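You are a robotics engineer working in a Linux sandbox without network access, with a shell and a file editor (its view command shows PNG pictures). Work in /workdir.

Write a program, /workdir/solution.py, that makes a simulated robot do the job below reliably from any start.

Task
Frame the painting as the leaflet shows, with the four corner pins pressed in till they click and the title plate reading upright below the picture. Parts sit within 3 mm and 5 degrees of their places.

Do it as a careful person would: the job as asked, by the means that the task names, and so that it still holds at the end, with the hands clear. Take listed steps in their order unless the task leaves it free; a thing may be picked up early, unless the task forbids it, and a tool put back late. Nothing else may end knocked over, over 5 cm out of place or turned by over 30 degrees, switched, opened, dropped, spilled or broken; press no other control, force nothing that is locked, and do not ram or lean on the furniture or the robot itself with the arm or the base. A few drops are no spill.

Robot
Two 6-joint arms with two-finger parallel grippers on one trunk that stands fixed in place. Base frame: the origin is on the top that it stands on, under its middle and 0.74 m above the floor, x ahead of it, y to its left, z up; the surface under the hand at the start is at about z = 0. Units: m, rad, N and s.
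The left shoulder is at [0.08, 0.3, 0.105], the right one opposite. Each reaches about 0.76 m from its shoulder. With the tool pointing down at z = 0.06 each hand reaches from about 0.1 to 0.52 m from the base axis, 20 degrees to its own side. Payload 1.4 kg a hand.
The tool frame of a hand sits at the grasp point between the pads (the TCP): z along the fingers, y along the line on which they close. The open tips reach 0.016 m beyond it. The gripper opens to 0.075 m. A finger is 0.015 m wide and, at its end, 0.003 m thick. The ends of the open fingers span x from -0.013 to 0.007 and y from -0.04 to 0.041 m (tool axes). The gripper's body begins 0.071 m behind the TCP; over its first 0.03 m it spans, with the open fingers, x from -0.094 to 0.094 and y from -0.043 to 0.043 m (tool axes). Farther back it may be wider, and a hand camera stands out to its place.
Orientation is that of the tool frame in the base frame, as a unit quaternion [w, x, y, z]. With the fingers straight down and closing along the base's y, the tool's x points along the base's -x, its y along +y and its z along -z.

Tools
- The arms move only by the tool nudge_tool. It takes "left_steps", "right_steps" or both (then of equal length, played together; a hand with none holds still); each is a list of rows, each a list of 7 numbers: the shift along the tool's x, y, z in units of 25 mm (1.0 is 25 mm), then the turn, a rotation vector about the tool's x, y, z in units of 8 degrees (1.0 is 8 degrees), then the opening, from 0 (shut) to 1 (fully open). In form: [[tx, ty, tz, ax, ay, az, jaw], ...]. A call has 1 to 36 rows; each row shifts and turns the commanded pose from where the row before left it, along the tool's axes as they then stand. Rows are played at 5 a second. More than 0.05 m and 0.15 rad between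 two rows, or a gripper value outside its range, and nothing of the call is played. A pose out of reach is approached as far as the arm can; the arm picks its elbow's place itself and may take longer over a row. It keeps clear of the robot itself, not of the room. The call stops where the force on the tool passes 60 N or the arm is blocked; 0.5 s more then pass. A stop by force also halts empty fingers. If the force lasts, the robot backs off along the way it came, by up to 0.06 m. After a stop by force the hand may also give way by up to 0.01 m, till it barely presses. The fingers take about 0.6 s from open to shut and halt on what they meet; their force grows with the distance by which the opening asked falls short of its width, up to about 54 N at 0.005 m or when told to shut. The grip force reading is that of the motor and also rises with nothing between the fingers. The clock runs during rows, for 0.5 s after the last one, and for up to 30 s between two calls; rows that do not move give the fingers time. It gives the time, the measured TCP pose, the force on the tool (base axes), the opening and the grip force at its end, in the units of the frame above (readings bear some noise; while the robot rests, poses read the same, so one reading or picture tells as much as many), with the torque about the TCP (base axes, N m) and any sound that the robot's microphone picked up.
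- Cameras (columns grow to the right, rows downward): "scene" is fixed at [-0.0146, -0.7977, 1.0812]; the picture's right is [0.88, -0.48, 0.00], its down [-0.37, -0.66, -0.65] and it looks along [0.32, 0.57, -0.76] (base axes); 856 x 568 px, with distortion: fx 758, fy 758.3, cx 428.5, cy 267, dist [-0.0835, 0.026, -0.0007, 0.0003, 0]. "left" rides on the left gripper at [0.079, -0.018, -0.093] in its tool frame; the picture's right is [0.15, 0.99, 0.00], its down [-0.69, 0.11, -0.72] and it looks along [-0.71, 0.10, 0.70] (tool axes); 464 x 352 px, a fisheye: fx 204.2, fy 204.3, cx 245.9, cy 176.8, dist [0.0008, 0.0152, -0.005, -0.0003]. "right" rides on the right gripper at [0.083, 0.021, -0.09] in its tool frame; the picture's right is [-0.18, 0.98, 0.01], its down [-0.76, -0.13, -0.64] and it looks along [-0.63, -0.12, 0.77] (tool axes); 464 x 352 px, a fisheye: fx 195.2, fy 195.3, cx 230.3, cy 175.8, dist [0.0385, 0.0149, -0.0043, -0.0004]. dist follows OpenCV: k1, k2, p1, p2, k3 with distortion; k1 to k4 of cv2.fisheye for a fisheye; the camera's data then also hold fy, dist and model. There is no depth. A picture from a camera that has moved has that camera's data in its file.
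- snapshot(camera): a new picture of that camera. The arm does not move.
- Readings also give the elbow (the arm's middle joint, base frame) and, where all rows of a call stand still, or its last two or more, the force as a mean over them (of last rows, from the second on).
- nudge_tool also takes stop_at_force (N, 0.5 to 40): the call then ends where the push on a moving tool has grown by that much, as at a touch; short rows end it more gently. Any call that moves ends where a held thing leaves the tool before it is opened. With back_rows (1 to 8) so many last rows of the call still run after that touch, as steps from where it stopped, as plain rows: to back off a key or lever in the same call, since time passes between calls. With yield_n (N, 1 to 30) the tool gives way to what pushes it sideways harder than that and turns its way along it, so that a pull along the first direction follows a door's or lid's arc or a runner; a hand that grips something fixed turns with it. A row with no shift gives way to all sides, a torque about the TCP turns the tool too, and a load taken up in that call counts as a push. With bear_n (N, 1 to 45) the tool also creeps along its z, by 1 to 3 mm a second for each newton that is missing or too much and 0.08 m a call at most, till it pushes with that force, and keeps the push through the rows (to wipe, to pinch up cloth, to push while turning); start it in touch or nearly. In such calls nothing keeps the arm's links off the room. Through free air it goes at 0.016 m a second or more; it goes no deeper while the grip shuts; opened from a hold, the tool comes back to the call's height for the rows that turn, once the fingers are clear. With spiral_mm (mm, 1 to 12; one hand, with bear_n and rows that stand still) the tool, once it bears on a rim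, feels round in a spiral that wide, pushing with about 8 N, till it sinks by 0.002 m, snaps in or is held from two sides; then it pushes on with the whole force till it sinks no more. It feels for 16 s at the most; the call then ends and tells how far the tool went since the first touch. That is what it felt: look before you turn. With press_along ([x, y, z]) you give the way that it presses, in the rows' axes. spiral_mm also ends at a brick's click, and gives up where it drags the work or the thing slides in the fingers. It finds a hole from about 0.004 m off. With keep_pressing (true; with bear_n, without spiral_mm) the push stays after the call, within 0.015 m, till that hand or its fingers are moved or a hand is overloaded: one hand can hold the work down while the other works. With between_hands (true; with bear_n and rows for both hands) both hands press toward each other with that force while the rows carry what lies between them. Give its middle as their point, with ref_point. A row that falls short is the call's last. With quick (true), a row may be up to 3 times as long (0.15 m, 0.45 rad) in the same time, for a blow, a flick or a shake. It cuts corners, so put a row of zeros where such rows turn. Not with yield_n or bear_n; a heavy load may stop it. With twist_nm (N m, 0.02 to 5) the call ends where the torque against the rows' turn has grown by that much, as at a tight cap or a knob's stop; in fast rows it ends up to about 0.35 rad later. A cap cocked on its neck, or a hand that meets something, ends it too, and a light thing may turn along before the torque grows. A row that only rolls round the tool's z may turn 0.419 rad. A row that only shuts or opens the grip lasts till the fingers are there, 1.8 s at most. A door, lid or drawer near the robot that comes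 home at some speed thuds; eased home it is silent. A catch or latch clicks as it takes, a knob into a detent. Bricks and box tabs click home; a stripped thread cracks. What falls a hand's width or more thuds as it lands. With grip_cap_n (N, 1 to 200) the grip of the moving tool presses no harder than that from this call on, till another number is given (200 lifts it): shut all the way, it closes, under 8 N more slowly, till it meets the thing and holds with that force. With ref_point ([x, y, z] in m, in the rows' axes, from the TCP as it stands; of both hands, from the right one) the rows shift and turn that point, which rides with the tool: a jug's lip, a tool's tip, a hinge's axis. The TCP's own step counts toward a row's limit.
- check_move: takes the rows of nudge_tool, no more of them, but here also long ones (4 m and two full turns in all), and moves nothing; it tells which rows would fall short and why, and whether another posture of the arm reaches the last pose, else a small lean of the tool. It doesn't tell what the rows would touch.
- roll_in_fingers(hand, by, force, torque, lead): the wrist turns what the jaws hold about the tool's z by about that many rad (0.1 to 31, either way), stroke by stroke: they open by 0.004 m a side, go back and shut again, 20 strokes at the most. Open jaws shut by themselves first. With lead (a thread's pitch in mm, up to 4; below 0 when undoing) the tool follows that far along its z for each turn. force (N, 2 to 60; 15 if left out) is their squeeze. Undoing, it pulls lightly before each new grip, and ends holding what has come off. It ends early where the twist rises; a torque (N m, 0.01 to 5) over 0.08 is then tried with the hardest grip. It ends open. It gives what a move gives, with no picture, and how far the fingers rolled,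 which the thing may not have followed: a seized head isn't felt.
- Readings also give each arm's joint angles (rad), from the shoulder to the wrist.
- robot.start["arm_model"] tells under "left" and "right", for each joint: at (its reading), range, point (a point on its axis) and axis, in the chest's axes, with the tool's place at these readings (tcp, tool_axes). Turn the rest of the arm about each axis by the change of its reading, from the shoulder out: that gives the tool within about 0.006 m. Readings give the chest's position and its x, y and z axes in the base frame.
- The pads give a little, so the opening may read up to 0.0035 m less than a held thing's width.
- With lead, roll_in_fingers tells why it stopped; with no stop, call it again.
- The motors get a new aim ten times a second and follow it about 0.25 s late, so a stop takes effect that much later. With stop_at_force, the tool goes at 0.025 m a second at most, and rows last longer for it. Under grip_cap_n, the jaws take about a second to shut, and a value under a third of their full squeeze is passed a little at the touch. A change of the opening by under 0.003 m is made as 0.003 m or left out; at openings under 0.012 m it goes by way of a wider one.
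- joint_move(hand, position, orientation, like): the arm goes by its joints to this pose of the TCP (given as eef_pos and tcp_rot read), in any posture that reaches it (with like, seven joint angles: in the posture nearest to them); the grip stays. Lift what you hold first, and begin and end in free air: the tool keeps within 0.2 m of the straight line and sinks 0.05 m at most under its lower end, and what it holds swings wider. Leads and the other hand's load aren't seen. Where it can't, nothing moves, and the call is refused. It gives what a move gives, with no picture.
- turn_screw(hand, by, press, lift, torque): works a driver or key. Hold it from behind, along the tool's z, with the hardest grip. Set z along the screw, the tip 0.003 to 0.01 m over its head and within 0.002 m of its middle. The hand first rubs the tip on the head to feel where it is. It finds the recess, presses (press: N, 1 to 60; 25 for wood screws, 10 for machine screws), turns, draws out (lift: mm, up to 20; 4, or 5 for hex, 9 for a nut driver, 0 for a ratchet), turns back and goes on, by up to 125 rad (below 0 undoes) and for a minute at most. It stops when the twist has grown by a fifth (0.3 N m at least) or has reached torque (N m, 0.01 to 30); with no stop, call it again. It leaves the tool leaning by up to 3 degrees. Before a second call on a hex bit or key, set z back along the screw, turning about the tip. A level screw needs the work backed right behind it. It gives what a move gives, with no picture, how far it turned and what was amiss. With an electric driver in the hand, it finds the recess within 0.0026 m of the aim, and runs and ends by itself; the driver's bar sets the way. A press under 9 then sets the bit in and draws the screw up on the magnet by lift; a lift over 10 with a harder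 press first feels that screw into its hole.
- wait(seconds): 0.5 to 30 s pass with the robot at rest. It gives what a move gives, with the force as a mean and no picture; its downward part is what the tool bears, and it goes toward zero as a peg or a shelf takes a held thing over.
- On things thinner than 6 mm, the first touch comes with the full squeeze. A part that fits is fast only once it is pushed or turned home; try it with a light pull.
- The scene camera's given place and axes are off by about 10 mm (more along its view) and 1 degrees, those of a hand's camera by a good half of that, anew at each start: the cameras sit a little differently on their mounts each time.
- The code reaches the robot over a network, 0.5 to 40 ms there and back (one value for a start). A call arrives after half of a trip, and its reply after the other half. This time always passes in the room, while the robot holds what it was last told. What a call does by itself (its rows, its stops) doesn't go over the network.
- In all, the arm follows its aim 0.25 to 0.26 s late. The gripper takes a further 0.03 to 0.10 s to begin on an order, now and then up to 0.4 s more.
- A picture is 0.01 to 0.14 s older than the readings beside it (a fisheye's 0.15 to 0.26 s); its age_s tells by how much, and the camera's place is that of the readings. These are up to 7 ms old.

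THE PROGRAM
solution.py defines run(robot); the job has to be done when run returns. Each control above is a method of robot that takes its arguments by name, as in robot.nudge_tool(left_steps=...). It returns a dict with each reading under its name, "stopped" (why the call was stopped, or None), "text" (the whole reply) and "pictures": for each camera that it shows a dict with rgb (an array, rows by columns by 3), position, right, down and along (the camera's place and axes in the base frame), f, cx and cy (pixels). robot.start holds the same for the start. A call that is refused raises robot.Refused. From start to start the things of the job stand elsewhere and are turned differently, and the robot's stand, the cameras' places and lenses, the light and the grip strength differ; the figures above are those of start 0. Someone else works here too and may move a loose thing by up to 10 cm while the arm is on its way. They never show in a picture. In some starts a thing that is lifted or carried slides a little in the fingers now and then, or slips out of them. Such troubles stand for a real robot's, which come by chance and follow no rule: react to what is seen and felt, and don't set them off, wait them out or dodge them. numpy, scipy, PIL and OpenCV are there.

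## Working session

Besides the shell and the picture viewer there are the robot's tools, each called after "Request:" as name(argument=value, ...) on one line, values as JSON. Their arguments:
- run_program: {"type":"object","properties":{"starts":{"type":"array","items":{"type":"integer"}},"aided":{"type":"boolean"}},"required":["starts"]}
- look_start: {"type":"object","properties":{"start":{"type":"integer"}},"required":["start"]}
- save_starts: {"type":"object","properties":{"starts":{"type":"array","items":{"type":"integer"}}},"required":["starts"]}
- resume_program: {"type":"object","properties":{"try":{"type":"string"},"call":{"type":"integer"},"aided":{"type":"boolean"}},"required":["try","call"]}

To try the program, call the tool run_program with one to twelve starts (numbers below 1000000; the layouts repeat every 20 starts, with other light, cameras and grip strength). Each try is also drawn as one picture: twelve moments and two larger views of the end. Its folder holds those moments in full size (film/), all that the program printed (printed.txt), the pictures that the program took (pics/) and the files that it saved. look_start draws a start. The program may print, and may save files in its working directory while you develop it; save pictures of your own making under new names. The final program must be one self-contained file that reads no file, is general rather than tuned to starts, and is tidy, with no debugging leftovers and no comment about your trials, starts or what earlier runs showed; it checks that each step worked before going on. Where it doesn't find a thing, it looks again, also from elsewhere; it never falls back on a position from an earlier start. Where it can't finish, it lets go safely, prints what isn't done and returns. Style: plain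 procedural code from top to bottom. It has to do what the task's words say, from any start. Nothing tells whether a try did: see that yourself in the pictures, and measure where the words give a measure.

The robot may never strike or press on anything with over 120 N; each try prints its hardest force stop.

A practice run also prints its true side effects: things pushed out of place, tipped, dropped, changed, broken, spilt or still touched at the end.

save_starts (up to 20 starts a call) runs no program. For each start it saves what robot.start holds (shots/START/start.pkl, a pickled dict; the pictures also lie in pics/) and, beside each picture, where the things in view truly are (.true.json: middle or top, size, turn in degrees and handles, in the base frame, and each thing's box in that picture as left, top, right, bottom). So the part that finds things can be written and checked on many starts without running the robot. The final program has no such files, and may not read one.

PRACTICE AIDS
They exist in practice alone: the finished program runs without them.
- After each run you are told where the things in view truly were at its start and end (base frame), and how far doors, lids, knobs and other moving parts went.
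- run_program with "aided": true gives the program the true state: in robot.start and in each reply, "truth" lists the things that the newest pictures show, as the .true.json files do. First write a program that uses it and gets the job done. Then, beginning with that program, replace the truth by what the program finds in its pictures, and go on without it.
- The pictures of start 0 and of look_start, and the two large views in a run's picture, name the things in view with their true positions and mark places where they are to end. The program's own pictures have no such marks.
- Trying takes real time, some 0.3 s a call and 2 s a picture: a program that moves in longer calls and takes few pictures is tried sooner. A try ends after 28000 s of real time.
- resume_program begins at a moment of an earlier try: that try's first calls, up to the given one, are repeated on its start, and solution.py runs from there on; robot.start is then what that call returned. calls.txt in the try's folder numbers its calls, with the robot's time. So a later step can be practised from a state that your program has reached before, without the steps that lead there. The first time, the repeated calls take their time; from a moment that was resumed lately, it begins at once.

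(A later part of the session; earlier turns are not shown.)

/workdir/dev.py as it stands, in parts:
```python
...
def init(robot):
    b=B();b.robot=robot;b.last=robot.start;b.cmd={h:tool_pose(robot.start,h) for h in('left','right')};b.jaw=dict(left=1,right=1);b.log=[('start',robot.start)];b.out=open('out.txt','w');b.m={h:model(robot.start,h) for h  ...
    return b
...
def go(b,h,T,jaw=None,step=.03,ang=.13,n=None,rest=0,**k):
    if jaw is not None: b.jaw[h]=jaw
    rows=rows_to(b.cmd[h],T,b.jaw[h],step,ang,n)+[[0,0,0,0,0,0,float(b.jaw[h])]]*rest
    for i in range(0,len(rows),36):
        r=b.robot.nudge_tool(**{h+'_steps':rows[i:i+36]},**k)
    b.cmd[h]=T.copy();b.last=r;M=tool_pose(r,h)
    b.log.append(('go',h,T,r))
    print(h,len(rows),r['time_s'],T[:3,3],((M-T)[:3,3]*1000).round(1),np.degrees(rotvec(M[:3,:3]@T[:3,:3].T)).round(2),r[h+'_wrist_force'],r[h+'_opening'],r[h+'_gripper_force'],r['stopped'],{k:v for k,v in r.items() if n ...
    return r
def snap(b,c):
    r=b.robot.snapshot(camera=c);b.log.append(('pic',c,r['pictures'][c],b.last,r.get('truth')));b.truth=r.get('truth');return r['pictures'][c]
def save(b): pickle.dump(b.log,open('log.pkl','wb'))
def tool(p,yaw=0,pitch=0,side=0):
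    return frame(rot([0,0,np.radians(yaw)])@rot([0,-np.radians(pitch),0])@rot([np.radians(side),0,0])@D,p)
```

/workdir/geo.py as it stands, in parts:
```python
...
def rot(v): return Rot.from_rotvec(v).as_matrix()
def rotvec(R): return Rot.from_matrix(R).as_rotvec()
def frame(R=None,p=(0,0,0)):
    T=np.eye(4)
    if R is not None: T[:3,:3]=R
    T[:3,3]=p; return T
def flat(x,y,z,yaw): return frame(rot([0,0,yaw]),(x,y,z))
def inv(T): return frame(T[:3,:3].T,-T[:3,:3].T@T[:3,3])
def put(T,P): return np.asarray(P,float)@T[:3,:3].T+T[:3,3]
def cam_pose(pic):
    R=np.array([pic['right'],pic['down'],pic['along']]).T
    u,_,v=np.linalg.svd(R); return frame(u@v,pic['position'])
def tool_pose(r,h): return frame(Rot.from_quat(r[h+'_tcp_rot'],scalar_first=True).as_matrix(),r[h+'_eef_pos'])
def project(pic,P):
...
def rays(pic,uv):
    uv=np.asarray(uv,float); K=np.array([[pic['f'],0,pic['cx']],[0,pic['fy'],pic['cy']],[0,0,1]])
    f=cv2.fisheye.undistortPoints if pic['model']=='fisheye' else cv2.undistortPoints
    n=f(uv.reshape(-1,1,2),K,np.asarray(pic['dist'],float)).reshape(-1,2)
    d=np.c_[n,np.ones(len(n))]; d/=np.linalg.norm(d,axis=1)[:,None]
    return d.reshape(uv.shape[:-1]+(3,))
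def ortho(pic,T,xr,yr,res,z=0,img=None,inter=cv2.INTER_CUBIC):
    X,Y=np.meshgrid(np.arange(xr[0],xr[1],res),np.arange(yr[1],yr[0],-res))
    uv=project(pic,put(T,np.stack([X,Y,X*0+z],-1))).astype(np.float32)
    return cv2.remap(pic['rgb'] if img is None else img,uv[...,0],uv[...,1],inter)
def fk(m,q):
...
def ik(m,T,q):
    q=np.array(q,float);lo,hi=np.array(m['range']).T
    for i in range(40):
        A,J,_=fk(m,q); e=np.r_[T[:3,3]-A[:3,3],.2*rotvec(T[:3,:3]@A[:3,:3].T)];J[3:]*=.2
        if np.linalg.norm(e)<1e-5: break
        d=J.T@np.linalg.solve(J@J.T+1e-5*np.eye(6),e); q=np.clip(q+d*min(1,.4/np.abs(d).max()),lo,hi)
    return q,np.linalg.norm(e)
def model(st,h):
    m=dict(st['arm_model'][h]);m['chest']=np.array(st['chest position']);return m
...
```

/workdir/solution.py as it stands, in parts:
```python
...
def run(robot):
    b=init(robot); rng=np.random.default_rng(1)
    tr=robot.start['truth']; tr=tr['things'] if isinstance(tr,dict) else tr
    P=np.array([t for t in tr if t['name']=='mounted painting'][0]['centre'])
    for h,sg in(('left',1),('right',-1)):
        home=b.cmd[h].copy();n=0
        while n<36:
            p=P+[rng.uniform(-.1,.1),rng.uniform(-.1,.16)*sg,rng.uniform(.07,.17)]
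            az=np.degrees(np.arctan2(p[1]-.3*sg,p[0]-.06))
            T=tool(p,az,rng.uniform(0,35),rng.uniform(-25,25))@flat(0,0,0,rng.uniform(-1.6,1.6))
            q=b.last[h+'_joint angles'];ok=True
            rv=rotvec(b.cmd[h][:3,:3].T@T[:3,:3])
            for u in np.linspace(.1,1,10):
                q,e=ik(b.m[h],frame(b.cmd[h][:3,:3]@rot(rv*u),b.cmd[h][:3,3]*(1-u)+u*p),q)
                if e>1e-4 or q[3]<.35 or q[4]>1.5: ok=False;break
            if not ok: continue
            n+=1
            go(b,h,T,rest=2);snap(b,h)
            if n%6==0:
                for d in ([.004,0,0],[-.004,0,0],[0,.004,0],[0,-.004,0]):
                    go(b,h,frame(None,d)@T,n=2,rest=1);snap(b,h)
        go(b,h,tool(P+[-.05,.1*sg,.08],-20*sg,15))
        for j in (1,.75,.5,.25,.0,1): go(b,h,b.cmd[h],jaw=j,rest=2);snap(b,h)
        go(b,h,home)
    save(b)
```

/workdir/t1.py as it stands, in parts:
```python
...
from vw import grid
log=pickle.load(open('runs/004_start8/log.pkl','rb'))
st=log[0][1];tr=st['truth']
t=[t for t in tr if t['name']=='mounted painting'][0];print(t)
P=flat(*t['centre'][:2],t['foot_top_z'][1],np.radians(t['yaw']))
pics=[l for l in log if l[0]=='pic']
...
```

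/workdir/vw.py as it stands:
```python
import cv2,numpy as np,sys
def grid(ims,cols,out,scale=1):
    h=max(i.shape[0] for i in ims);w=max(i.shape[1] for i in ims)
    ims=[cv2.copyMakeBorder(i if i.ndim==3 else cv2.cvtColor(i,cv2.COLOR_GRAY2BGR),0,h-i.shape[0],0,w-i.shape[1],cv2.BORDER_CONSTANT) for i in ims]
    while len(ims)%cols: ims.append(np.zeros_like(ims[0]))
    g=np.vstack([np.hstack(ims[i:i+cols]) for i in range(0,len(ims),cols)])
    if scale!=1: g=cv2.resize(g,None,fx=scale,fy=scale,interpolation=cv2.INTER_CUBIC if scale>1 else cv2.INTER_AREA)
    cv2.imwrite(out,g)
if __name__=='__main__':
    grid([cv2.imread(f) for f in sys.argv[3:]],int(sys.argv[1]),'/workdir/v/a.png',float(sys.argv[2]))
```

View /workdir/v/a.png

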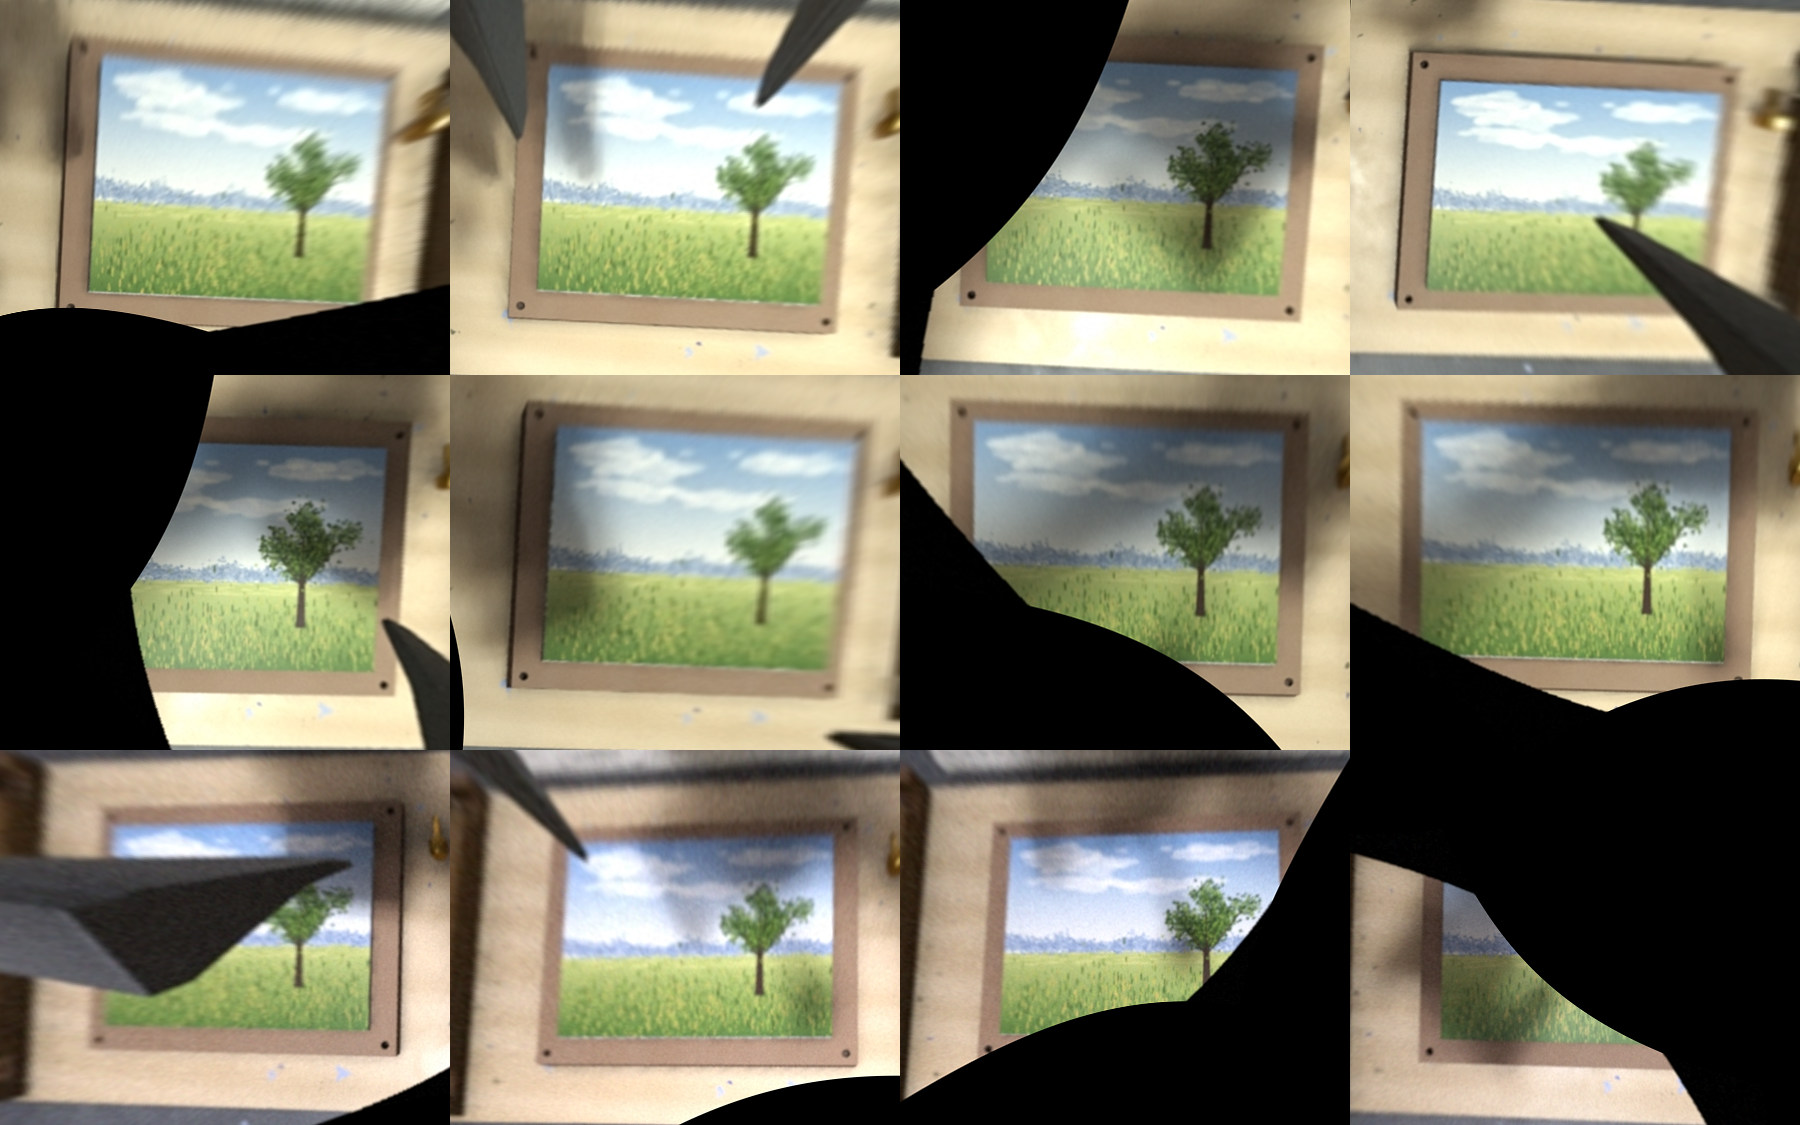

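```bash
cd /workdir; cat > trk.py <<'EOF'
from geo import *
from scipy.optimize import least_squares
def step(T,x): return T@frame(rot(x[3:6]),x[:3])
def fine(g,s=4):
    g=np.log(g.astype(np.float32)+12); g=cv2.GaussianBlur(g,(0,0),.7)-cv2.GaussianBlur(g,(0,0),s)
    return g/np.sqrt(cv2.GaussianBlur(g*g,(0,0),s*1.5)+.02**2)
def grey(rgb): return rgb[...,:3].astype(np.float32)@np.float32([.5,.4,.1])
_r={}
def raymap(pic):
    k=(pic['f'],pic['cx'])
    if k not in _r:
        h,w=pic['rgb'].shape[:2];_r[k]=rays(pic,np.stack(np.meshgrid(np.arange(w),np.arange(h)),-1))
    return _r[k]
RES=.0005;TX,TY=.15,.12
def render(pic,T,tex):
    C=inv(T);d=raymap(pic)@C[:3,:3].T;t=-C[2,3]/np.minimum(d[...,2],-1e-3)
    P=C[:2,3]+d[...,:2]*t[...,None]
    m=np.float32(np.stack([(P[...,0]+TX)/RES,(TY-P[...,1])/RES],-1))
    big=cv2.resize(m,None,fx=3,fy=3,interpolation=cv2.INTER_LINEAR)
    im=cv2.resize(cv2.remap(tex,big,None,cv2.INTER_LINEAR,borderMode=cv2.BORDER_REPLICATE),m.shape[1::-1],interpolation=cv2.INTER_AREA)
    return im,P
def pnp(pic,T,P,uv,fs):
    r=least_squares(lambda x:np.r_[(project(pic,put(step(T,x),P))-uv).ravel(),x[:3]*10,x[3:]*3],np.zeros(6),loss='cauchy',f_scale=fs,x_scale=[.001]*3+[.01]*3)
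    return step(T,r.x),np.linalg.norm(r.fun[:-6].reshape(-1,2),axis=1)
def coarse(pic,T,tex):
    k=3;M=24
    a=fine(cv2.resize(tex,None,fx=1/k,fy=1/k,interpolation=cv2.INTER_AREA))
    o=ortho(pic,T,(-TX-M*k*RES+RES,TX+M*k*RES),(-TY-M*k*RES,TY+M*k*RES-RES),RES*k,img=grey(pic['rgb']),inter=cv2.INTER_LINEAR)
    o=fine(o);P=[];Q=[];n=16
    for y in range(n+4,a.shape[0]-n-3,12):
        for x in range(n+4,a.shape[1]-n-3,12):
            c=cv2.matchTemplate(o[y-n:y+n+2*M+1,x-n:x+n+2*M+1],a[y-n:y+n+1,x-n:x+n+1],cv2.TM_CCOEFF_NORMED)
            _,v,_,l=cv2.minMaxLoc(c)
            if v>.5:
                p=np.array([-TX+RES+x*k*RES,TY-RES-y*k*RES,0]);P.append(p);Q.append(p+np.array([l[0]-M,M-l[1],0])*k*RES)
    if len(P)<8: return None
    P=np.array(P);Q=np.array(Q)
    H,i=cv2.findHomography(P[:,:2]*1e3,Q[:,:2]*1e3,cv2.RANSAC,3);i=i.ravel()>0
    return pnp(pic,T,P[i],project(pic,put(T,Q[i])),2)[0]
def u8(a): return np.uint8(np.clip(128+45*a,0,255))
def refine(pic,T,tex,half,it=2):
    b=u8(fine(grey(pic['rgb'])))
    for _ in range(it):
        im,P=render(pic,T,tex);a=u8(fine(im))
        m=np.uint8((abs(P[...,0])<half[0])&(abs(P[...,1])<half[1]))
        m=cv2.erode(m,np.ones((9,9)));m[:6]=0
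        f=cv2.goodFeaturesToTrack(a,400,.05,5,mask=m,blockSize=7)
        if f is None: return None
        g,s,e=cv2.calcOpticalFlowPyrLK(a,b,f,None,winSize=(11,11),maxLevel=1)
        ok=(s.ravel()>0)&(e.ravel()<18);f=f[ok,0].astype(int)
        if ok.sum()<15: return None
        X=np.c_[P[f[:,1],f[:,0]],np.zeros(len(f))]
        T,r=pnp(pic,T,X,g[ok,0],.2)
    return T,X,g[ok,0],r
def blob(pic,T,c,rad=.003,win=.008,z=0):
    res=.0002
    o=ortho(pic,T,(c[0]-win,c[0]+win+1e-6),(c[1]-win-1e-6,c[1]+win),res,z,img=grey(pic['rgb']))
    o=cv2.GaussianBlur(o,(0,0),rad/res*.6)-cv2.GaussianBlur(o,(0,0),rad/res*.9)
    l=cv2.minMaxLoc(o)[2]
    return np.array([c[0]-win+l[0]*res,c[1]+win-l[1]*res,z])
EOF
cat > t2.py <<'EOF'
from trk import *
import pickle,sys,time
from vw import grid
for run in sys.argv[1:]:
    log=pickle.load(open(f'runs/{run}/log.pkl','rb'))
    st=log[0][1];tr=st['truth']
    t=[t for t in tr if t['name']=='mounted painting'][0]
    s=[t for t in tr if t['name']=='framing board'][0]['size'][0]/.848
    P=flat(*t['centre'][:2],t['foot_top_z'][1],np.radians(t['yaw']))
    pics=[l for l in log if l[0]=='pic']
    half=np.array([.1375,.1085])*s
    if run=='004_start8':
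        pic=pics[1][2];T=inv(cam_pose(pic))@P
        px=np.array([[510,318],[836,333],[861,67],[526,41]])-[450,0]
        Q=np.c_[-.18+px[:,0]*.0008,.15-px[:,1]*.0008,np.zeros(4)]
        X=np.c_[np.array([[-1,-1],[1,-1],[1,1],[-1,1]])*half,np.zeros(4)]
        T,r=pnp(pic,T,X,project(pic,put(T,Q)),3);print(r)
        tex=ortho(pic,T,(-TX,TX),(-TY,TY),RES,img=grey(pic['rgb']))
    else:
        d=pickle.load(open('runs/004_start8/cal.pkl','rb'))
        tex=cv2.warpAffine(d['tex'],cv2.getRotationMatrix2D((TX/RES,TY/RES),0,s/d['s']),d['tex'].shape[::-1],borderMode=cv2.BORDER_REPLICATE)
    Ts=[coarse(l[2],inv(cam_pose(l[2]))@P,tex) for l in pics]
    for it in range(3):
        out=[None if T is None else refine(l[2],T,tex,half-.004) for l,T in zip(pics,Ts)]
        Ts=[o and o[0] for o in out]
        print(run,sum(o is not None for o in out),np.median([np.median(o[3]) for o in out if o]),np.median([len(o[3]) for o in out if o]))
        acc=0;W=0
        X,Y=np.meshgrid(np.arange(-TX,TX,RES),np.arange(TY,-TY,-RES));G=np.stack([X,Y,0*X],-1)
        for l,o in zip(pics,out):
            if o and len(o[3])>60:
                pic=l[2];m=np.zeros((352,464),np.float32);cv2.circle(m,(232,176),205,1,-1);m[:4]=0;m[165:,70:380]=0
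                w=ortho(pic,o[0],(-TX,TX),(-TY,TY),RES,img=cv2.blur(m,(5,5)),inter=1)*(inv(o[0])[2,3]/np.linalg.norm(put(o[0],G),axis=-1)**2)**6
                acc=acc+w[...,None]*ortho(pic,o[0],(-TX,TX),(-TY,TY),RES);W=W+w
        rgb=acc/(W[...,None]+1e-9);tex=grey(rgb)
    pickle.dump(dict(tex=tex,rgb=rgb,s=s,P=P,out=out),open(f'runs/{run}/cal.pkl','wb'))
    cv2.imwrite(f'v/{run}.png',np.uint8(rgb[...,::-1].clip(0,255)))
EOF
time python3 t2.py 004_start8 004_start2 004_start6; python3 vw.py 3 1 v/004*
```

```text
[0.5799 0.6705 0.233  0.9058]
004_start8 132 0.2486018874805716 130.0
004_start8 132 0.17011745268353928 149.5
004_start8 132 0.17082000493862243 147.0
004_start2 132 0.1605079878758007 144.5
004_start2 132 0.15122996818762097 155.5
004_start2 132 0.14822044989399932 156.0
004_start6 132 0.144964508520601 178.0
004_start6 132 0.12511465831861632 200.0
004_start6 132 0.12418125691255259 199.5
real	1m22.477s
user	1m30.196s
sys	0m8.363s
```

View /workdir/v/a.png

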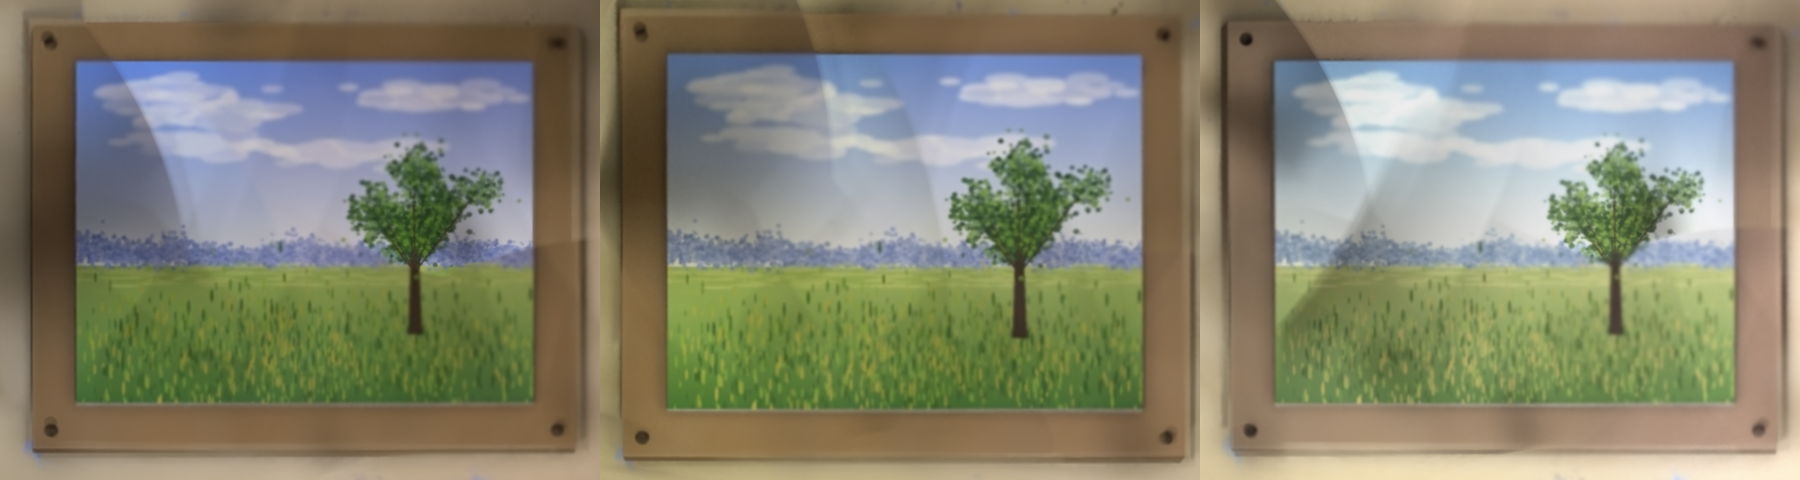

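```bash
cd /workdir; cat > t3.py <<'EOF'
from trk import *
import pickle,sys,time
from vw import grid
def ba(pics,Ts,X,obs,intr=False):
    n=len(Ts);m=len(X)
    for it in range(6):
        N=6*n+2*m;H=np.zeros((N,N));g=np.zeros(N);rs=[]
        for i,(pic,T,(ids,uv)) in enumerate(zip(pics,Ts,obs)):
            if len(ids)<8: continue
            f=lambda T,Y:project(pic,put(T,Y));Y=X[ids];u=f(T,Y);r=u-uv
            J=np.stack([(f(step(T,e*1e-6),Y)-u)*1e3 for e in np.eye(6)],-1)
            w=1/(1+(r**2).sum(1)/.25**2);rs+=list(np.linalg.norm(r,axis=1))
            A=np.einsum('k,kai,kaj->kij',w,J,J);b=np.einsum('k,kai,ka->ki',w,J,r)
            H[6*i:6*i+6,6*i:6*i+6]+=A.sum(0);g[6*i:6*i+6]+=b.sum(0)
            for k,j in enumerate(ids):
                s=slice(6*n+2*j,6*n+2*j+2);H[s,s]+=A[k,:2,:2];H[6*i:6*i+6,s]+=A[k,:,:2];H[s,6*i:6*i+6]+=A[k,:2,:];g[s]+=b[k,:2]
        d=-np.linalg.solve(H+1e-3*np.eye(N),g)*1e-3
        Ts=[step(T,d[6*i:6*i+6]) for i,T in enumerate(Ts)];X=X.copy();X[:,:2]+=d[6*n:].reshape(-1,2)
    print('ba',np.median(rs),len(rs))
    return Ts,X
def observe(pic,T,tex,X):
    b=u8(fine(grey(pic['rgb'])));a=u8(fine(render(pic,T,tex)[0]))
    f=project(pic,put(T,X));ids=np.where((np.hypot(f[:,0]-232,f[:,1]-176)<215)&(f[:,1]>6)&(f[:,1]<340))[0]
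    g,s,e=cv2.calcOpticalFlowPyrLK(a,b,np.float32(f[ids,None]),None,winSize=(11,11),maxLevel=1)
    ok=(s.ravel()>0)&(e.ravel()<16)&(np.linalg.norm(g[:,0]-f[ids],axis=1)<2)
    return ids[ok],g[ok,0]
for run in sys.argv[1:]:
    log=pickle.load(open(f'runs/{run}/log.pkl','rb'));d=pickle.load(open(f'runs/{run}/cal.pkl','rb'))
    pics=[l[2] for l in log if l[0]=='pic'];Ts=[o[0] for o in d['out']];tex=np.float32(d['tex']);s=d['s']
    XX,YY=np.meshgrid(np.arange(-TX,TX,RES),np.arange(TY,-TY,-RES));G=np.stack([XX,YY,0*XX],-1)
    for it in range(4):
        f=cv2.goodFeaturesToTrack(cv2.GaussianBlur(tex,(0,0),1),400,.004,9,mask=np.uint8((abs(XX)<.108*s)&(abs(YY-.003)<.080*s)),blockSize=11)[:,0].astype(int)
        X=G[f[:,1],f[:,0]]
        obs=[observe(p,T,tex,X) for p,T in zip(pics,Ts)]
        Ts,X2=ba(pics,Ts,X,obs);print(np.abs(X2-X).mean(0)*1e3)
        acc=0;W=0
        for pic,T,o in zip(pics,Ts,obs):
            if len(o[0])>60:
                m=np.zeros((352,464),np.float32);cv2.circle(m,(232,176),195,1,-1);m[:14]=0;m[150:,70:380]=0
                w=ortho(pic,T,(-TX,TX),(-TY,TY),RES,img=cv2.blur(m,(25,25))**3,inter=1)*(inv(T)[2,3]/np.linalg.norm(put(T,G),axis=-1)**2)**4
                acc=acc+w[...,None]*ortho(pic,T,(-TX,TX),(-TY,TY),RES);W=W+w
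        rgb=acc/(W[...,None]+1e-9);tex=grey(rgb)
    pickle.dump(dict(tex=tex,rgb=rgb,s=s,P=d['P'],Ts=Ts,obs=obs,X=X2),open(f'runs/{run}/cal2.pkl','wb'))
    hs=[]
    for c in ((-1,-1),(1,-1),(1,1),(-1,1)):
        c=np.array(c)*[.1315*s,.101*s]+[.002,.002];o=[]
        for pic,T in zip(pics,Ts):
            u=project(pic,put(T,[*c,0]));v=inv(T)[:3,3]-[*c,0]
            if np.hypot(*(u-[232,176]))<200 and 8<u[1]<160 and v[2]/np.linalg.norm(v)>.5: o.append((pic,T,project(pic,put(T,blob(pic,T,c)))))
        r=least_squares(lambda x:np.concatenate([project(p,put(T,x))-u for p,T,u in o]),[*c,0],loss='cauchy',f_scale=.3,x_scale=.001)
        print(len(o),r.x*1000,np.median(abs(r.fun)))
    cv2.imwrite(f'v/{run}.png',np.uint8(rgb[...,::-1].clip(0,255)))
EOF
time python3 t3.py 004_start8 004_start2 004_start6
cat > t4.py <<'EOF'
from trk import *
import pickle,sys
np.set_printoptions(precision=2)
for run in sys.argv[1:]:
  log=pickle.load(open(f'runs/{run}/log.pkl','rb'));d=pickle.load(open(f'runs/{run}/cal2.pkl','rb'));st=log[0][1]
  pics=[l for l in log if l[0]=='pic']
  for h in('left','right'):
    m=model(st,h);S=[(l,T) for l,T,o in zip(pics,d['Ts'],d['obs']) if l[1]==h and len(o[0])>90]
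    Ms=[inv(tool_pose(l[3],h))@cam_pose(l[2]) for l,T in S];M=frame(Rot.from_matrix([x[:3,:3] for x in Ms]).mean().as_matrix(),np.mean([x[:3,3] for x in Ms],0))
    F=[fk(m,l[3][h+'_joint angles']) for l,T in S]
    print(run,h,len(S),'mount sd',np.std([x[:3,3] for x in Ms],0)*1e3,'fk err',np.std([f[0][:3,3]-l[3][h+'_eef_pos'] for f,(l,T) in zip(F,S)],0)*1e3)
    js=[0,1,3,4,5,6]
    def grav(f):
        T,J,pt=f;tau=np.zeros(7)
        for k,c,mm in((1,(pt[1]+pt[3])/2,1.4),(3,(pt[3]+pt[4])/2,1.),(4,pt[5],.45),(5,pt[6],.4),(6,put(T,[.005,0,-.11]),.7)):
            for j in range(k+1): tau[j]+=np.cross(c-pt[j],[0,0,-9.8*mm])@J[3:,j]
        return tau
    tau=[grav(f) for f in F]
    def res(x,mode):
        o=[]
        for (l,T),f,t in zip(S,F,tau):
            q=np.array(l[3][h+'_joint angles']);q[js]+=np.radians(x[13:19])
            if mode>0:q[js]+=np.radians(x[19:25]*t[js])
            if mode>1:q[js]+=np.radians(x[25:31]*np.tanh(t[js]/.05))
            C=step(fk(m,q)[0]@inv(f[0])@cam_pose(l[2])@inv(M),x[6:12]*sc)@M
            T=T.copy();T[:3,3]*=1+x[12]/100
            C2=step(d['P'],x[:6]*sc)@inv(T)
            A=C@inv(M);B=C2@inv(M)
            o.append(np.r_[(A-B)[:3,3]*1e3,np.degrees(rotvec(A[:3,:3]@B[:3,:3].T))*3])
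        return np.r_[np.ravel(o),x*.05,x[:6]*[2,2,2,50,50,3]]
    sc=np.r_[[.001]*3,[np.pi/180]*3]
    for mode in range(3):
        r=least_squares(res,np.zeros(31),args=(mode,),loss='soft_l1',max_nfev=12);x=r.x;e=r.fun[:-37].reshape(-1,6)
        print(' mode',mode,'rms',e.std(0)/[1,1,1,3,3,3],'mount',x[6:12],'sc %.2f'%x[12]);print('    off',x[13:19],x[19:25] if mode else '',x[25:] if mode>1 else '')
EOF
time python3 t4.py 004_start8 004_start2 004_start6
```

```text
ba 0.1368386034889219 33414
[0.154  0.1502 0.    ]
ba 0.1267956683423578 37902
[0.0581 0.0532 0.    ]
ba 0.1271311151726624 37908
[0.0562 0.0466 0.    ]
ba 0.12650833002773695 37829
[0.0564 0.046  0.    ]
38 [-124.7083  -94.287    -3.9549] 0.20617783718329008
51 [128.88   -94.0085  -3.9018] 0.18347787535047644
57 [128.8867 101.6294  -3.5043] 0.14606939249411255
41 [-124.5965  101.7832   -3.5958] 0.11662169461487792
ba 0.12307468197860749 35495
[0.1244 0.1079 0.    ]
ba 0.11593490025419838 37871
[0.0662 0.0418 0.    ]
ba 0.11591668801125396 37973
[0.0602 0.0401 0.    ]
ba 0.1160636455820378 37985
[0.0598 0.04   0.    ]
48 [-124.1278  -93.6842   -3.7335] 0.18997520143373237
52 [128.408  -93.6594  -3.7874] 0.16130906854125016
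37 [128.4092 101.2141  -3.557 ] 0.10225535306412326
35 [-124.2282  101.7174   -3.561 ] 0.1172035441369843
ba 0.1031446730117595 37949
[0.1177 0.0997 0.    ]
ba 0.09850982396448617 38977
[0.0356 0.0277 0.    ]
ba 0.09810317433343922 38773
[0.0356 0.0282 0.    ]
ba 0.09806125509584486 38573
[0.0356 0.028  0.    ]
45 [-129.0397  -97.5981   -3.5824] 0.17654819696241475
42 [133.3254 -97.428   -3.7238] 0.17161184591167
39 [133.3968 104.9559  -3.5256] 0.10252131020362754
32 [-128.9605  105.6264   -3.5362] 0.13078020996314876
004_start8 left 66 mount sd [0.15 0.17 0.17] fk err [0.24 0.27 0.28]
 mode 0 rms [0.93 0.78 1.03 0.18 0.19 0.24] mount [ 0.09 -0.27  5.5  -0.13 -0.82 -5.2 ] sc -2.53
    off [-0.86  0.67  0.11  0.7  -1.28 -2.68]  
 mode 1 rms [0.96 0.9  1.01 0.21 0.19 0.24] mount [ 0.26  2.11  4.48 -0.11 -0.94 -2.05] sc -2.12
    off [-1.14  1.44 -1.13  0.49 -1.28  0.42] [-0.   -0.05  0.17 -0.07 -0.61  0.35] 
 mode 2 rms [1.   0.94 1.03 0.22 0.2  0.24] mount [ 0.3   2.22  3.86 -0.12 -0.98 -2.1 ] sc -2.05
    off [-1.14  0.79 -0.59  0.49 -1.28  0.39] [ 0.   -0.06  0.19 -0.14 -0.62  0.  ] [-0.    0.79 -0.59 -0.12 -0.03  0.06]
004_start8 right 62 mount sd [0.19 0.17 0.17] fk err [0.23 0.26 0.34]
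 mode 0 rms [0.84 0.82 0.98 0.19 0.21 0.24] mount [ 3.42  3.83 -2.12 -0.64 -0.7  -3.19] sc -2.81
    off [-0.6   0.28  0.08 -2.94 -0.28  2.1 ]  
 mode 1 rms [0.88 0.85 0.62 0.17 0.19 0.23] mount [ 3.07  4.22 -1.39 -0.64 -0.58 -2.06] sc -3.34
    off [ 0.02 -0.95  1.22 -2.92 -0.49  1.13] [ 0.    0.09 -0.13  0.58  0.59  0.6 ] 
 mode 2 rms [1.04 0.95 0.61 0.22 0.21 0.21] mount [ 1.54  3.84 -0.67 -0.66 -0.9  -1.9 ] sc -3.89
    off [-0.05 -0.64  0.41 -2.28 -0.69  1.02] [ 0.    0.11  0.01  0.32  0.9  -0.  ] [-0.   -0.64  0.41 -0.23 -0.29  0.14]
004_start2 left 65 mount sd [0.17 0.18 0.18] fk err [0.23 0.23 0.28]
 mode 0 rms [0.95 0.85 1.   0.18 0.16 0.27] mount [ 6.71 -0.47 -3.57  0.08 -0.5   1.49] sc -3.05
    off [ 0.52  0.17  0.17 -1.89 -0.67 -1.11]  
 mode 1 rms [1.6  1.66 1.32 0.3  0.22 0.26] mount [ 3.87 -0.3  -0.5  -0.08 -0.86  1.68] sc -4.56
    off [ 0.32 -0.65 -0.24 -1.83 -0.79 -1.46] [ 0.    0.08  0.15  0.02 -1.33  0.31] 
 mode 2 rms [1.65 1.49 1.09 0.3  0.21 0.27] mount [ 3.68  0.16 -0.76 -0.14 -0.99  1.56] sc -4.50
    off [ 0.38  0.   -0.16 -1.48 -0.88 -1.69] [-0.    0.02  0.1   0.02  0.07  0.14] [ 0.    0.   -0.16 -0.13 -0.49  0.18]
004_start2 right 60 mount sd [0.2  0.15 0.15] fk err [0.25 0.22 0.29]
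 mode 0 rms [0.8  0.8  0.76 0.18 0.16 0.23] mount [-1.68  5.88 -6.13 -0.13 -0.15 -0.39] sc -3.32
    off [ 0.64  0.04  0.39 -2.79  1.19  4.27]  
 mode 1 rms [3.88 2.73 1.61 0.21 0.14 0.24] mount [ 0.55  2.66 -0.49 -0.12 -0.17  0.85] sc -2.65
    off [ 0.75 -1.35 -0.19 -1.28  0.81  2.89] [-0.    0.05  0.02  0.51  0.22  0.25] 
 mode 2 rms [4.69 3.39 1.95 0.23 0.16 0.21] mount [ 0.37  1.91 -0.39 -0.11 -0.28  1.06] sc -2.08
    off [ 0.82 -0.87 -0.13 -0.64  0.8   2.52] [0.   0.06 0.08 0.5  0.26 0.06] [ 0.   -0.87 -0.13 -0.64 -0.15  0.22]
004_start6 left 64 mount sd [0.18 0.19 0.16] fk err [0.25 0.25 0.32]
 mode 0 rms [0.97 0.86 0.98 0.18 0.21 0.27] mount [ 4.36  0.24 -4.73 -0.5  -0.62 -1.29] sc -3.68
    off [ 1.21 -0.39  0.93 -4.5   0.52  1.16]  
 mode 1 rms [1.66 1.38 0.71 0.29 0.27 0.25] mount [ 2.43  0.5  -0.82 -0.61 -0.85 -1.27] sc -3.96
    off [ 1.   -2.06 -0.14 -3.52  0.08  0.89] [-0.    0.1   0.25  0.04 -0.57  0.63] 
 mode 2 rms [1.52 1.33 0.83 0.2  0.23 0.25] mount [ 3.15  0.73 -1.35 -0.63 -0.51 -1.39] sc -4.23
    off [ 1.07 -1.3   0.16 -4.76  0.15  0.84] [-0.    0.1   0.37  0.43  0.26  0.19] [-0.   -1.3   0.16 -0.4  -0.04  0.17]
004_start6 right 63 mount sd [0.18 0.19 0.16] fk err [0.26 0.27 0.29]
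 mode 0 rms [0.91 0.86 0.78 0.19 0.21 0.2 ] mount [-0.77  3.05  3.99 -0.25 -0.16 -3.65] sc -2.45
    off [-1.25  0.41  0.07  0.   -1.31  4.42]  
 mode 1 rms [0.83 0.84 0.81 0.17 0.16 0.19] mount [-0.33  0.07  5.6  -0.22 -0.01 -7.4 ] sc -2.68
    off [-1.22  0.19 -0.69 -0.06 -1.29  8.12] [-0.    0.02  0.11  0.55  0.43  0.55] 
 mode 2 rms [0.84 0.84 0.8  0.16 0.16 0.18] mount [-0.18 -0.03  5.6  -0.2   0.04 -7.45] sc -2.71
    off [-1.22  0.08 -0.31 -0.1  -1.31  8.13] [ 0.    0.02  0.1   0.69  0.22 -1.47] [-0.    0.08 -0.31 -0.09  0.1   0.24]
real	1m25.119s
user	1m35.596s
sys	0m2.058s

real	1m29.581s
user	1m46.970s
sys	0m0.140s
```

```bash
cd /workdir; cat > t5.py <<'EOF'
from trk import *
import pickle,sys
np.set_printoptions(precision=2)
js=[0,1,3,4,5,6]
def grav(f):
    T,J,pt=f;tau=np.zeros(7)
    for k,c,mm in((1,(pt[1]+pt[3])/2,1.4),(3,(pt[3]+pt[4])/2,1.),(4,pt[5],.45),(5,pt[6],.4),(6,put(T,[.005,0,-.11]),.7)):
        for j in range(k+1): tau[j]+=np.cross(c-pt[j],[0,0,-9.8*mm])@J[3:,j]
    return tau[js]
sc=np.r_[[.001]*3,[np.pi/180]*3]
def sk(v): return np.cross(np.eye(3),v)
R={}
for run in sys.argv[1:]:
  log=pickle.load(open(f'runs/{run}/log.pkl','rb'));d=pickle.load(open(f'runs/{run}/cal2.pkl','rb'));st=log[0][1]
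  pics=[l for l in log if l[0]=='pic']
  for h in('left','right'):
    m=model(st,h);S=[(l,T,len(o[0])) for l,T,o in zip(pics,d['Ts'],d['obs']) if l[1]==h]
    Q=np.array([l[3][h+'_joint angles'] for l,T,n in S]);dq=np.diff(np.vstack([st[h+'_joint angles'],Q]),axis=0)[:,js]
    B=np.zeros_like(dq)
    for i in range(len(B)): B[i]=np.clip(B[i-1]+dq[i]/.003,-1,1)
    ok=np.array([n>90 for l,T,n in S]);S=[s[:2] for s in S if s[2]>90];Q=Q[ok];B=B[ok]
    Ms=[inv(tool_pose(l[3],h))@cam_pose(l[2]) for l,T in S];M=frame(Rot.from_matrix([x[:3,:3] for x in Ms]).mean().as_matrix(),np.mean([x[:3,3] for x in Ms],0))
    F=[fk(m,q) for q in Q];tau=np.array([grav(f) for f in F])
    fr=np.array([f[1].T[js]@np.r_[l[3][h+'_wrist_force'],l[3][h+'_moment']] for f,(l,T) in zip(F,S)])
    print(run,h)
    one=np.ones_like(tau)
    for name,fe in (('off',[one]),('grav',[one,tau]),('back',[one,tau,B]),('+fric',[one,tau,B,fr]),('+sign',[one,tau,B,np.tanh(tau/.08)]),('+gain',[one,tau,B,np.tanh(tau/.08),(Q-Q.mean(0))[:,js]])):
        x=np.zeros(13+6*len(fe))
        for it in range(4):
            E=[];JJ=[]
            for i,((l,T),f) in enumerate(zip(S,F)):
                q=Q[i].copy();q[js]+=np.radians(sum(x[13+6*k:19+6*k]*a[i] for k,a in enumerate(fe)))
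                g=fk(m,q);A=step(g[0]@inv(f[0])@cam_pose(l[2])@inv(M),x[6:12]*sc)
                T=T.copy();T[:3,3]*=.97+x[12]/100;P=step(d['P'],x[:6]*sc);C=P@inv(T);Bm=C@inv(M)
                e=np.r_[(A-Bm)[:3,3],rotvec(A[:3,:3]@Bm[:3,:3].T)]
                J=np.zeros((6,len(x)));J[:3,:3]=-P[:3,:3];J[3:,3:6]=-P[:3,:3];J[:3,3:6]=sk((Bm-P)[:3,3])@P[:3,:3];J[:3,6:9]=A[:3,:3];J[3:,9:12]=A[:3,:3];J[:,:12]*=np.r_[sc,sc];J[:3,12]=-(C-P)[:3,3]/100
                for k,a in enumerate(fe): J[:,13+6*k:19+6*k]=g[1][:,js]*a[i]*np.pi/180
                w=np.r_[[1e3]*3,[3*57.3]*3];E.append(e*w);JJ.append(J*w[:,None])
            e=np.ravel(E);J=np.vstack(JJ);pr=np.r_[[1,1,1,50,50,2],[.15]*3,[1]*3,2,[.2]*(len(x)-13)]**2
            x-=np.linalg.solve(J.T@J+np.diag(pr),J.T@e+pr*x)
        jr=np.array([np.linalg.solve(f[1][:,js],a/w) for f,a in zip(F,E)])
        print('  ',name,np.std(E,0)/[1,1,1,3,3,3],'joint',np.degrees(jr.std(0)))
        if name=='+sign':print('      mount',x[6:13],*x[13:].reshape(-1,6))
EOF
time python3 t5.py 004_start8 004_start2 004_start6
```

```text
004_start8 left
   off [0.97 0.8  1.52 0.21 0.19 0.27] joint [0.16 0.21 0.43 0.32 0.2  0.25]
   grav [0.92 0.86 1.44 0.2  0.17 0.27] joint [0.15 0.21 0.48 0.33 0.18 0.25]
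   back [0.78 0.72 1.41 0.2  0.15 0.22] joint [0.11 0.22 0.51 0.35 0.16 0.21]
   +fric [0.78 0.71 1.4  0.19 0.14 0.21] joint [0.11 0.22 0.51 0.34 0.16 0.21]
   +sign [0.78 0.72 1.42 0.19 0.15 0.22] joint [0.11 0.22 0.52 0.36 0.15 0.21]
      mount [-0.09  3.39  6.54 -0.11 -0.83 -0.16  0.4 ] [-0.99  0.54 -1.24  1.2  -0.98  2.2 ] [ 0.   -0.    0.33  0.18  0.2  -0.39] [-0.1   0.    0.07  0.02 -0.11 -0.14] [ 0.    0.54 -1.24 -0.11 -0.09  0.04]
   +gain [0.78 0.69 1.43 0.19 0.15 0.19] joint [0.11 0.23 0.51 0.36 0.16 0.17]
004_start8 right
   off [0.91 0.87 1.34 0.24 0.21 0.25] joint [0.16 0.24 0.43 0.35 0.23 0.27]
   grav [0.9  0.91 1.26 0.23 0.18 0.24] joint [0.16 0.32 0.55 0.36 0.22 0.25]
   back [0.79 0.75 1.23 0.22 0.17 0.19] joint [0.14 0.32 0.53 0.34 0.23 0.21]
   +fric [0.78 0.75 1.22 0.21 0.16 0.19] joint [0.14 0.33 0.56 0.36 0.23 0.21]
   +sign [0.79 0.75 1.21 0.22 0.17 0.2 ] joint [0.14 0.32 0.54 0.34 0.22 0.22]
      mount [ 2.43  6.4  -1.06 -0.63 -0.83 -0.16 -0.28] [ 0.32 -0.35  0.39 -3.22 -0.03 -1.1 ] [ 0.    0.06 -0.11  0.42 -0.8  -1.07] [-0.08 -0.05 -0.02  0.   -0.15 -0.15] [ 0.   -0.35  0.39  0.23  0.13  0.12]
   +gain [0.67 0.74 1.25 0.23 0.18 0.19] joint [0.12 0.42 0.79 0.51 0.24 0.22]
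004_start2 left
   off [0.87 0.74 1.   0.18 0.17 0.27] joint [0.16 0.18 0.32 0.29 0.21 0.23]
   grav [0.84 0.75 0.98 0.17 0.15 0.26] joint [0.15 0.18 0.31 0.27 0.18 0.22]
   back [0.67 0.47 0.95 0.14 0.14 0.19] joint [0.09 0.17 0.31 0.27 0.13 0.18]
   +fric [0.65 0.46 0.94 0.14 0.13 0.19] joint [0.1  0.16 0.31 0.27 0.14 0.18]
   +sign [0.65 0.49 0.96 0.14 0.13 0.19] joint [0.09 0.17 0.32 0.28 0.13 0.18]
      mount [ 7.03 -1.54 -3.95  0.06 -0.37  0.17 -0.1 ] [ 0.51  0.23  0.07 -1.73 -0.72 -2.41] [ 0.    0.   -0.08  0.58  0.15 -0.29] [-0.12 -0.01  0.01  0.   -0.16 -0.13] [ 0.    0.23  0.07 -0.26  0.04  0.06]
   +gain [0.63 0.47 0.96 0.13 0.13 0.17] joint [0.09 0.17 0.31 0.26 0.12 0.17]
004_start2 right
   off [0.83 0.8  1.13 0.24 0.15 0.23] joint [0.16 0.28 0.43 0.35 0.18 0.23]
   grav [0.85 0.86 1.03 0.22 0.16 0.23] joint [0.16 0.33 0.51 0.37 0.17 0.21]
   back [0.63 0.65 0.97 0.23 0.14 0.14] joint [0.13 0.33 0.52 0.39 0.19 0.16]
   +fric [0.64 0.66 0.97 0.22 0.13 0.14] joint [0.13 0.31 0.5  0.36 0.19 0.15]
   +sign [0.64 0.65 0.97 0.23 0.13 0.14] joint [0.13 0.33 0.53 0.39 0.19 0.16]
      mount [-1.93  6.41 -6.65 -0.19 -0.19  0.12 -0.26] [ 0.85 -0.56 -0.47 -3.45  1.57  3.63] [ 0.    0.08  0.32 -0.15 -0.18 -2.73] [-0.1  -0.09 -0.06  0.02 -0.16 -0.15] [ 0.   -0.56 -0.47  0.33  0.01  0.31]
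   +gain [0.58 0.6  0.96 0.22 0.17 0.16] joint [0.11 0.33 0.56 0.42 0.2  0.17]
004_start6 left
   off [0.88 0.76 0.82 0.16 0.2  0.25] joint [0.16 0.18 0.33 0.3  0.24 0.24]
   grav [0.88 0.78 0.74 0.14 0.18 0.25] joint [0.14 0.23 0.4  0.33 0.18 0.22]
   back [0.81 0.62 0.74 0.11 0.17 0.19] joint [0.1  0.22 0.39 0.31 0.13 0.16]
   +fric [0.81 0.61 0.75 0.11 0.17 0.19] joint [0.1  0.21 0.38 0.3  0.13 0.16]
   +sign [0.8  0.62 0.74 0.11 0.16 0.18] joint [0.1  0.22 0.4  0.32 0.13 0.17]
      mount [ 5.24  1.29 -4.69 -0.49 -0.32 -0.12 -0.36] [ 1.17 -0.4   0.52 -4.57  0.46  2.3 ] [ 0.    0.05 -0.05  0.62  0.2   0.28] [-0.08 -0.02 -0.02 -0.02 -0.15 -0.12] [ 0.   -0.4   0.52 -0.32  0.09  0.  ]
   +gain [0.73 0.56 0.75 0.11 0.17 0.17] joint [0.09 0.21 0.39 0.33 0.12 0.15]
004_start6 right
   off [0.9  0.86 0.81 0.2  0.21 0.2 ] joint [0.16 0.18 0.24 0.25 0.19 0.18]
   grav [0.83 0.85 0.8  0.17 0.17 0.19] joint [0.14 0.16 0.24 0.21 0.16 0.17]
   back [0.63 0.71 0.77 0.16 0.15 0.14] joint [0.11 0.15 0.22 0.21 0.13 0.14]
   +fric [0.61 0.69 0.75 0.15 0.14 0.14] joint [0.1  0.15 0.24 0.21 0.13 0.13]
   +sign [0.65 0.7  0.76 0.15 0.14 0.14] joint [0.1  0.15 0.22 0.2  0.12 0.14]
      mount [-1.13  5.44  5.51 -0.21 -0.12 -0.09  0.16] [-1.18  0.08 -0.4   0.08 -1.27  0.87] [ 0.    0.03  0.11  0.61 -0.24 -0.88] [-0.09 -0.05  0.01 -0.02 -0.14 -0.11] [ 0.    0.08 -0.4  -0.1   0.13  0.09]
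   +gain [0.63 0.7  0.75 0.15 0.14 0.13] joint [0.1  0.14 0.2  0.18 0.13 0.12]
real	0m3.673s
user	0m5.624s
sys	0m0.123s
```

```bash
cd /workdir
cat > solution.py <<'EOF'
import sys; sys.path.insert(0,'/workdir')
from dev import *
OFF=dict(left=np.radians([-.86,.67,0,.11,.7,-1.28,2.3]),right=np.radians([-.6,.28,0,.08,-2.94,-.28,-1.]))
def run(robot):
    b=init(robot)
    def tg(h,T,**k):
        q,e=ik(b.m[h],T,b.last[h+'_joint angles'])
        if e>1e-3: print('ik',h,T[:3,3],e,q)
        return go(b,h,fk(b.m[h],q-OFF[h])[0],**k)
    # gripper pictures
    tg('left',tool([.33,.10,.15],-90,10));tg('right',tool([.33,-.05,.08],0,0),rest=1);snap(b,'left');snap(b,'scene')
    tg('left',tool([.33,.06,.2],-90,50));snap(b,'left')
    tg('right',tool([.33,-.02,.08],0,0),jaw=0,rest=3);snap(b,'left');snap(b,'right')
    tg('right',tool([.33,-.02,.08],90,0),jaw=.3,rest=3);snap(b,'left')
    # pin
    tg('right',tool([.446,-.179,.06],0,0),jaw=.5,rest=2);snap(b,'right')
    tg('right',tool([.446,-.179,.018],0,0),step=.01,rest=2);snap(b,'right')
    go(b,'right',b.cmd['right'],jaw=0,rest=3);snap(b,'right')
    tg('right',tool([.446,-.179,.08],0,0));snap(b,'right')
    tg('left',tool([.30,.0,.19],-90,45))
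    tg('right',tool([.36,-.02,.09],0,0),rest=1);snap(b,'left')
    tg('left',tool([.36,.05,.17],-90,45),rest=1);snap(b,'left')
    tg('left',tool([.36,.03,.1],-90,20),rest=1);snap(b,'left');snap(b,'scene')
    save(b)
EOF
```

```text
(no output)
```

Request:
run_program(starts=[8], aided=true)

```text
start 8: the program ran to its end; ended at 23 s after 27 calls; force stops 0; side effects: none; picture: runs/005_start8/film.png
truly, at the start (base frame, m): drilled frame rail middle [0.438, 0.261, 0.007], turned 166.0 degrees; long frame rail middle [0.42, 0.204, 0.007], turned 174.0 degrees; short frame rail middle [0.379, -0.212, 0.007], turned 174.0 degrees; short frame rail middle [0.404, -0.303, 0.007], turned -177.0 degrees; title plate middle [0.505, 0.346, 0.006], turned 128.0 degrees; corner pin middle [0.28, -0.405, 0.006], turned -50.0 degrees; corner pin middle [0.456, -0.178, 0.006], turned 10.0 degrees; corner pin middle [0.207, -0.231, 0.003], turned 48.0 degrees; corner pin middle [0.422, -0.474, 0.003], turned -77.0 degrees; framing board middle [0.399, -0.009, 0.011], turned -96.0 degrees; mounted painting middle [0.399, -0.009, 0.005], turned -96.0 degrees; framing leaflet middle [0.661, -0.035, 0.119], turned -96.0 degrees
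truly, at the end (base frame, m): drilled frame rail middle [0.438, 0.261, 0.007], turned 166.0 degrees; long frame rail middle [0.42, 0.204, 0.007], turned 174.0 degrees; short frame rail middle [0.379, -0.212, 0.007], turned 174.0 degrees; short frame rail middle [0.404, -0.303, 0.007], turned -177.0 degrees; title plate middle [0.505, 0.346, 0.006], turned 128.0 degrees; corner pin middle [0.28, -0.405, 0.006], turned -50.0 degrees; corner pin middle [0.456, -0.178, 0.006], turned 10.0 degrees; corner pin middle [0.207, -0.231, 0.003], turned 48.0 degrees; corner pin middle [0.42, -0.474, 0.003], turned -77.0 degrees; mounted painting middle [0.399, -0.009, 0.005], turned -96.0 degrees; framing board middle [0.399, -0.009, 0.011], turned -96.0 degrees; framing leaflet middle [0.661, -0.035, 0.119], turned -96.0 degrees
```

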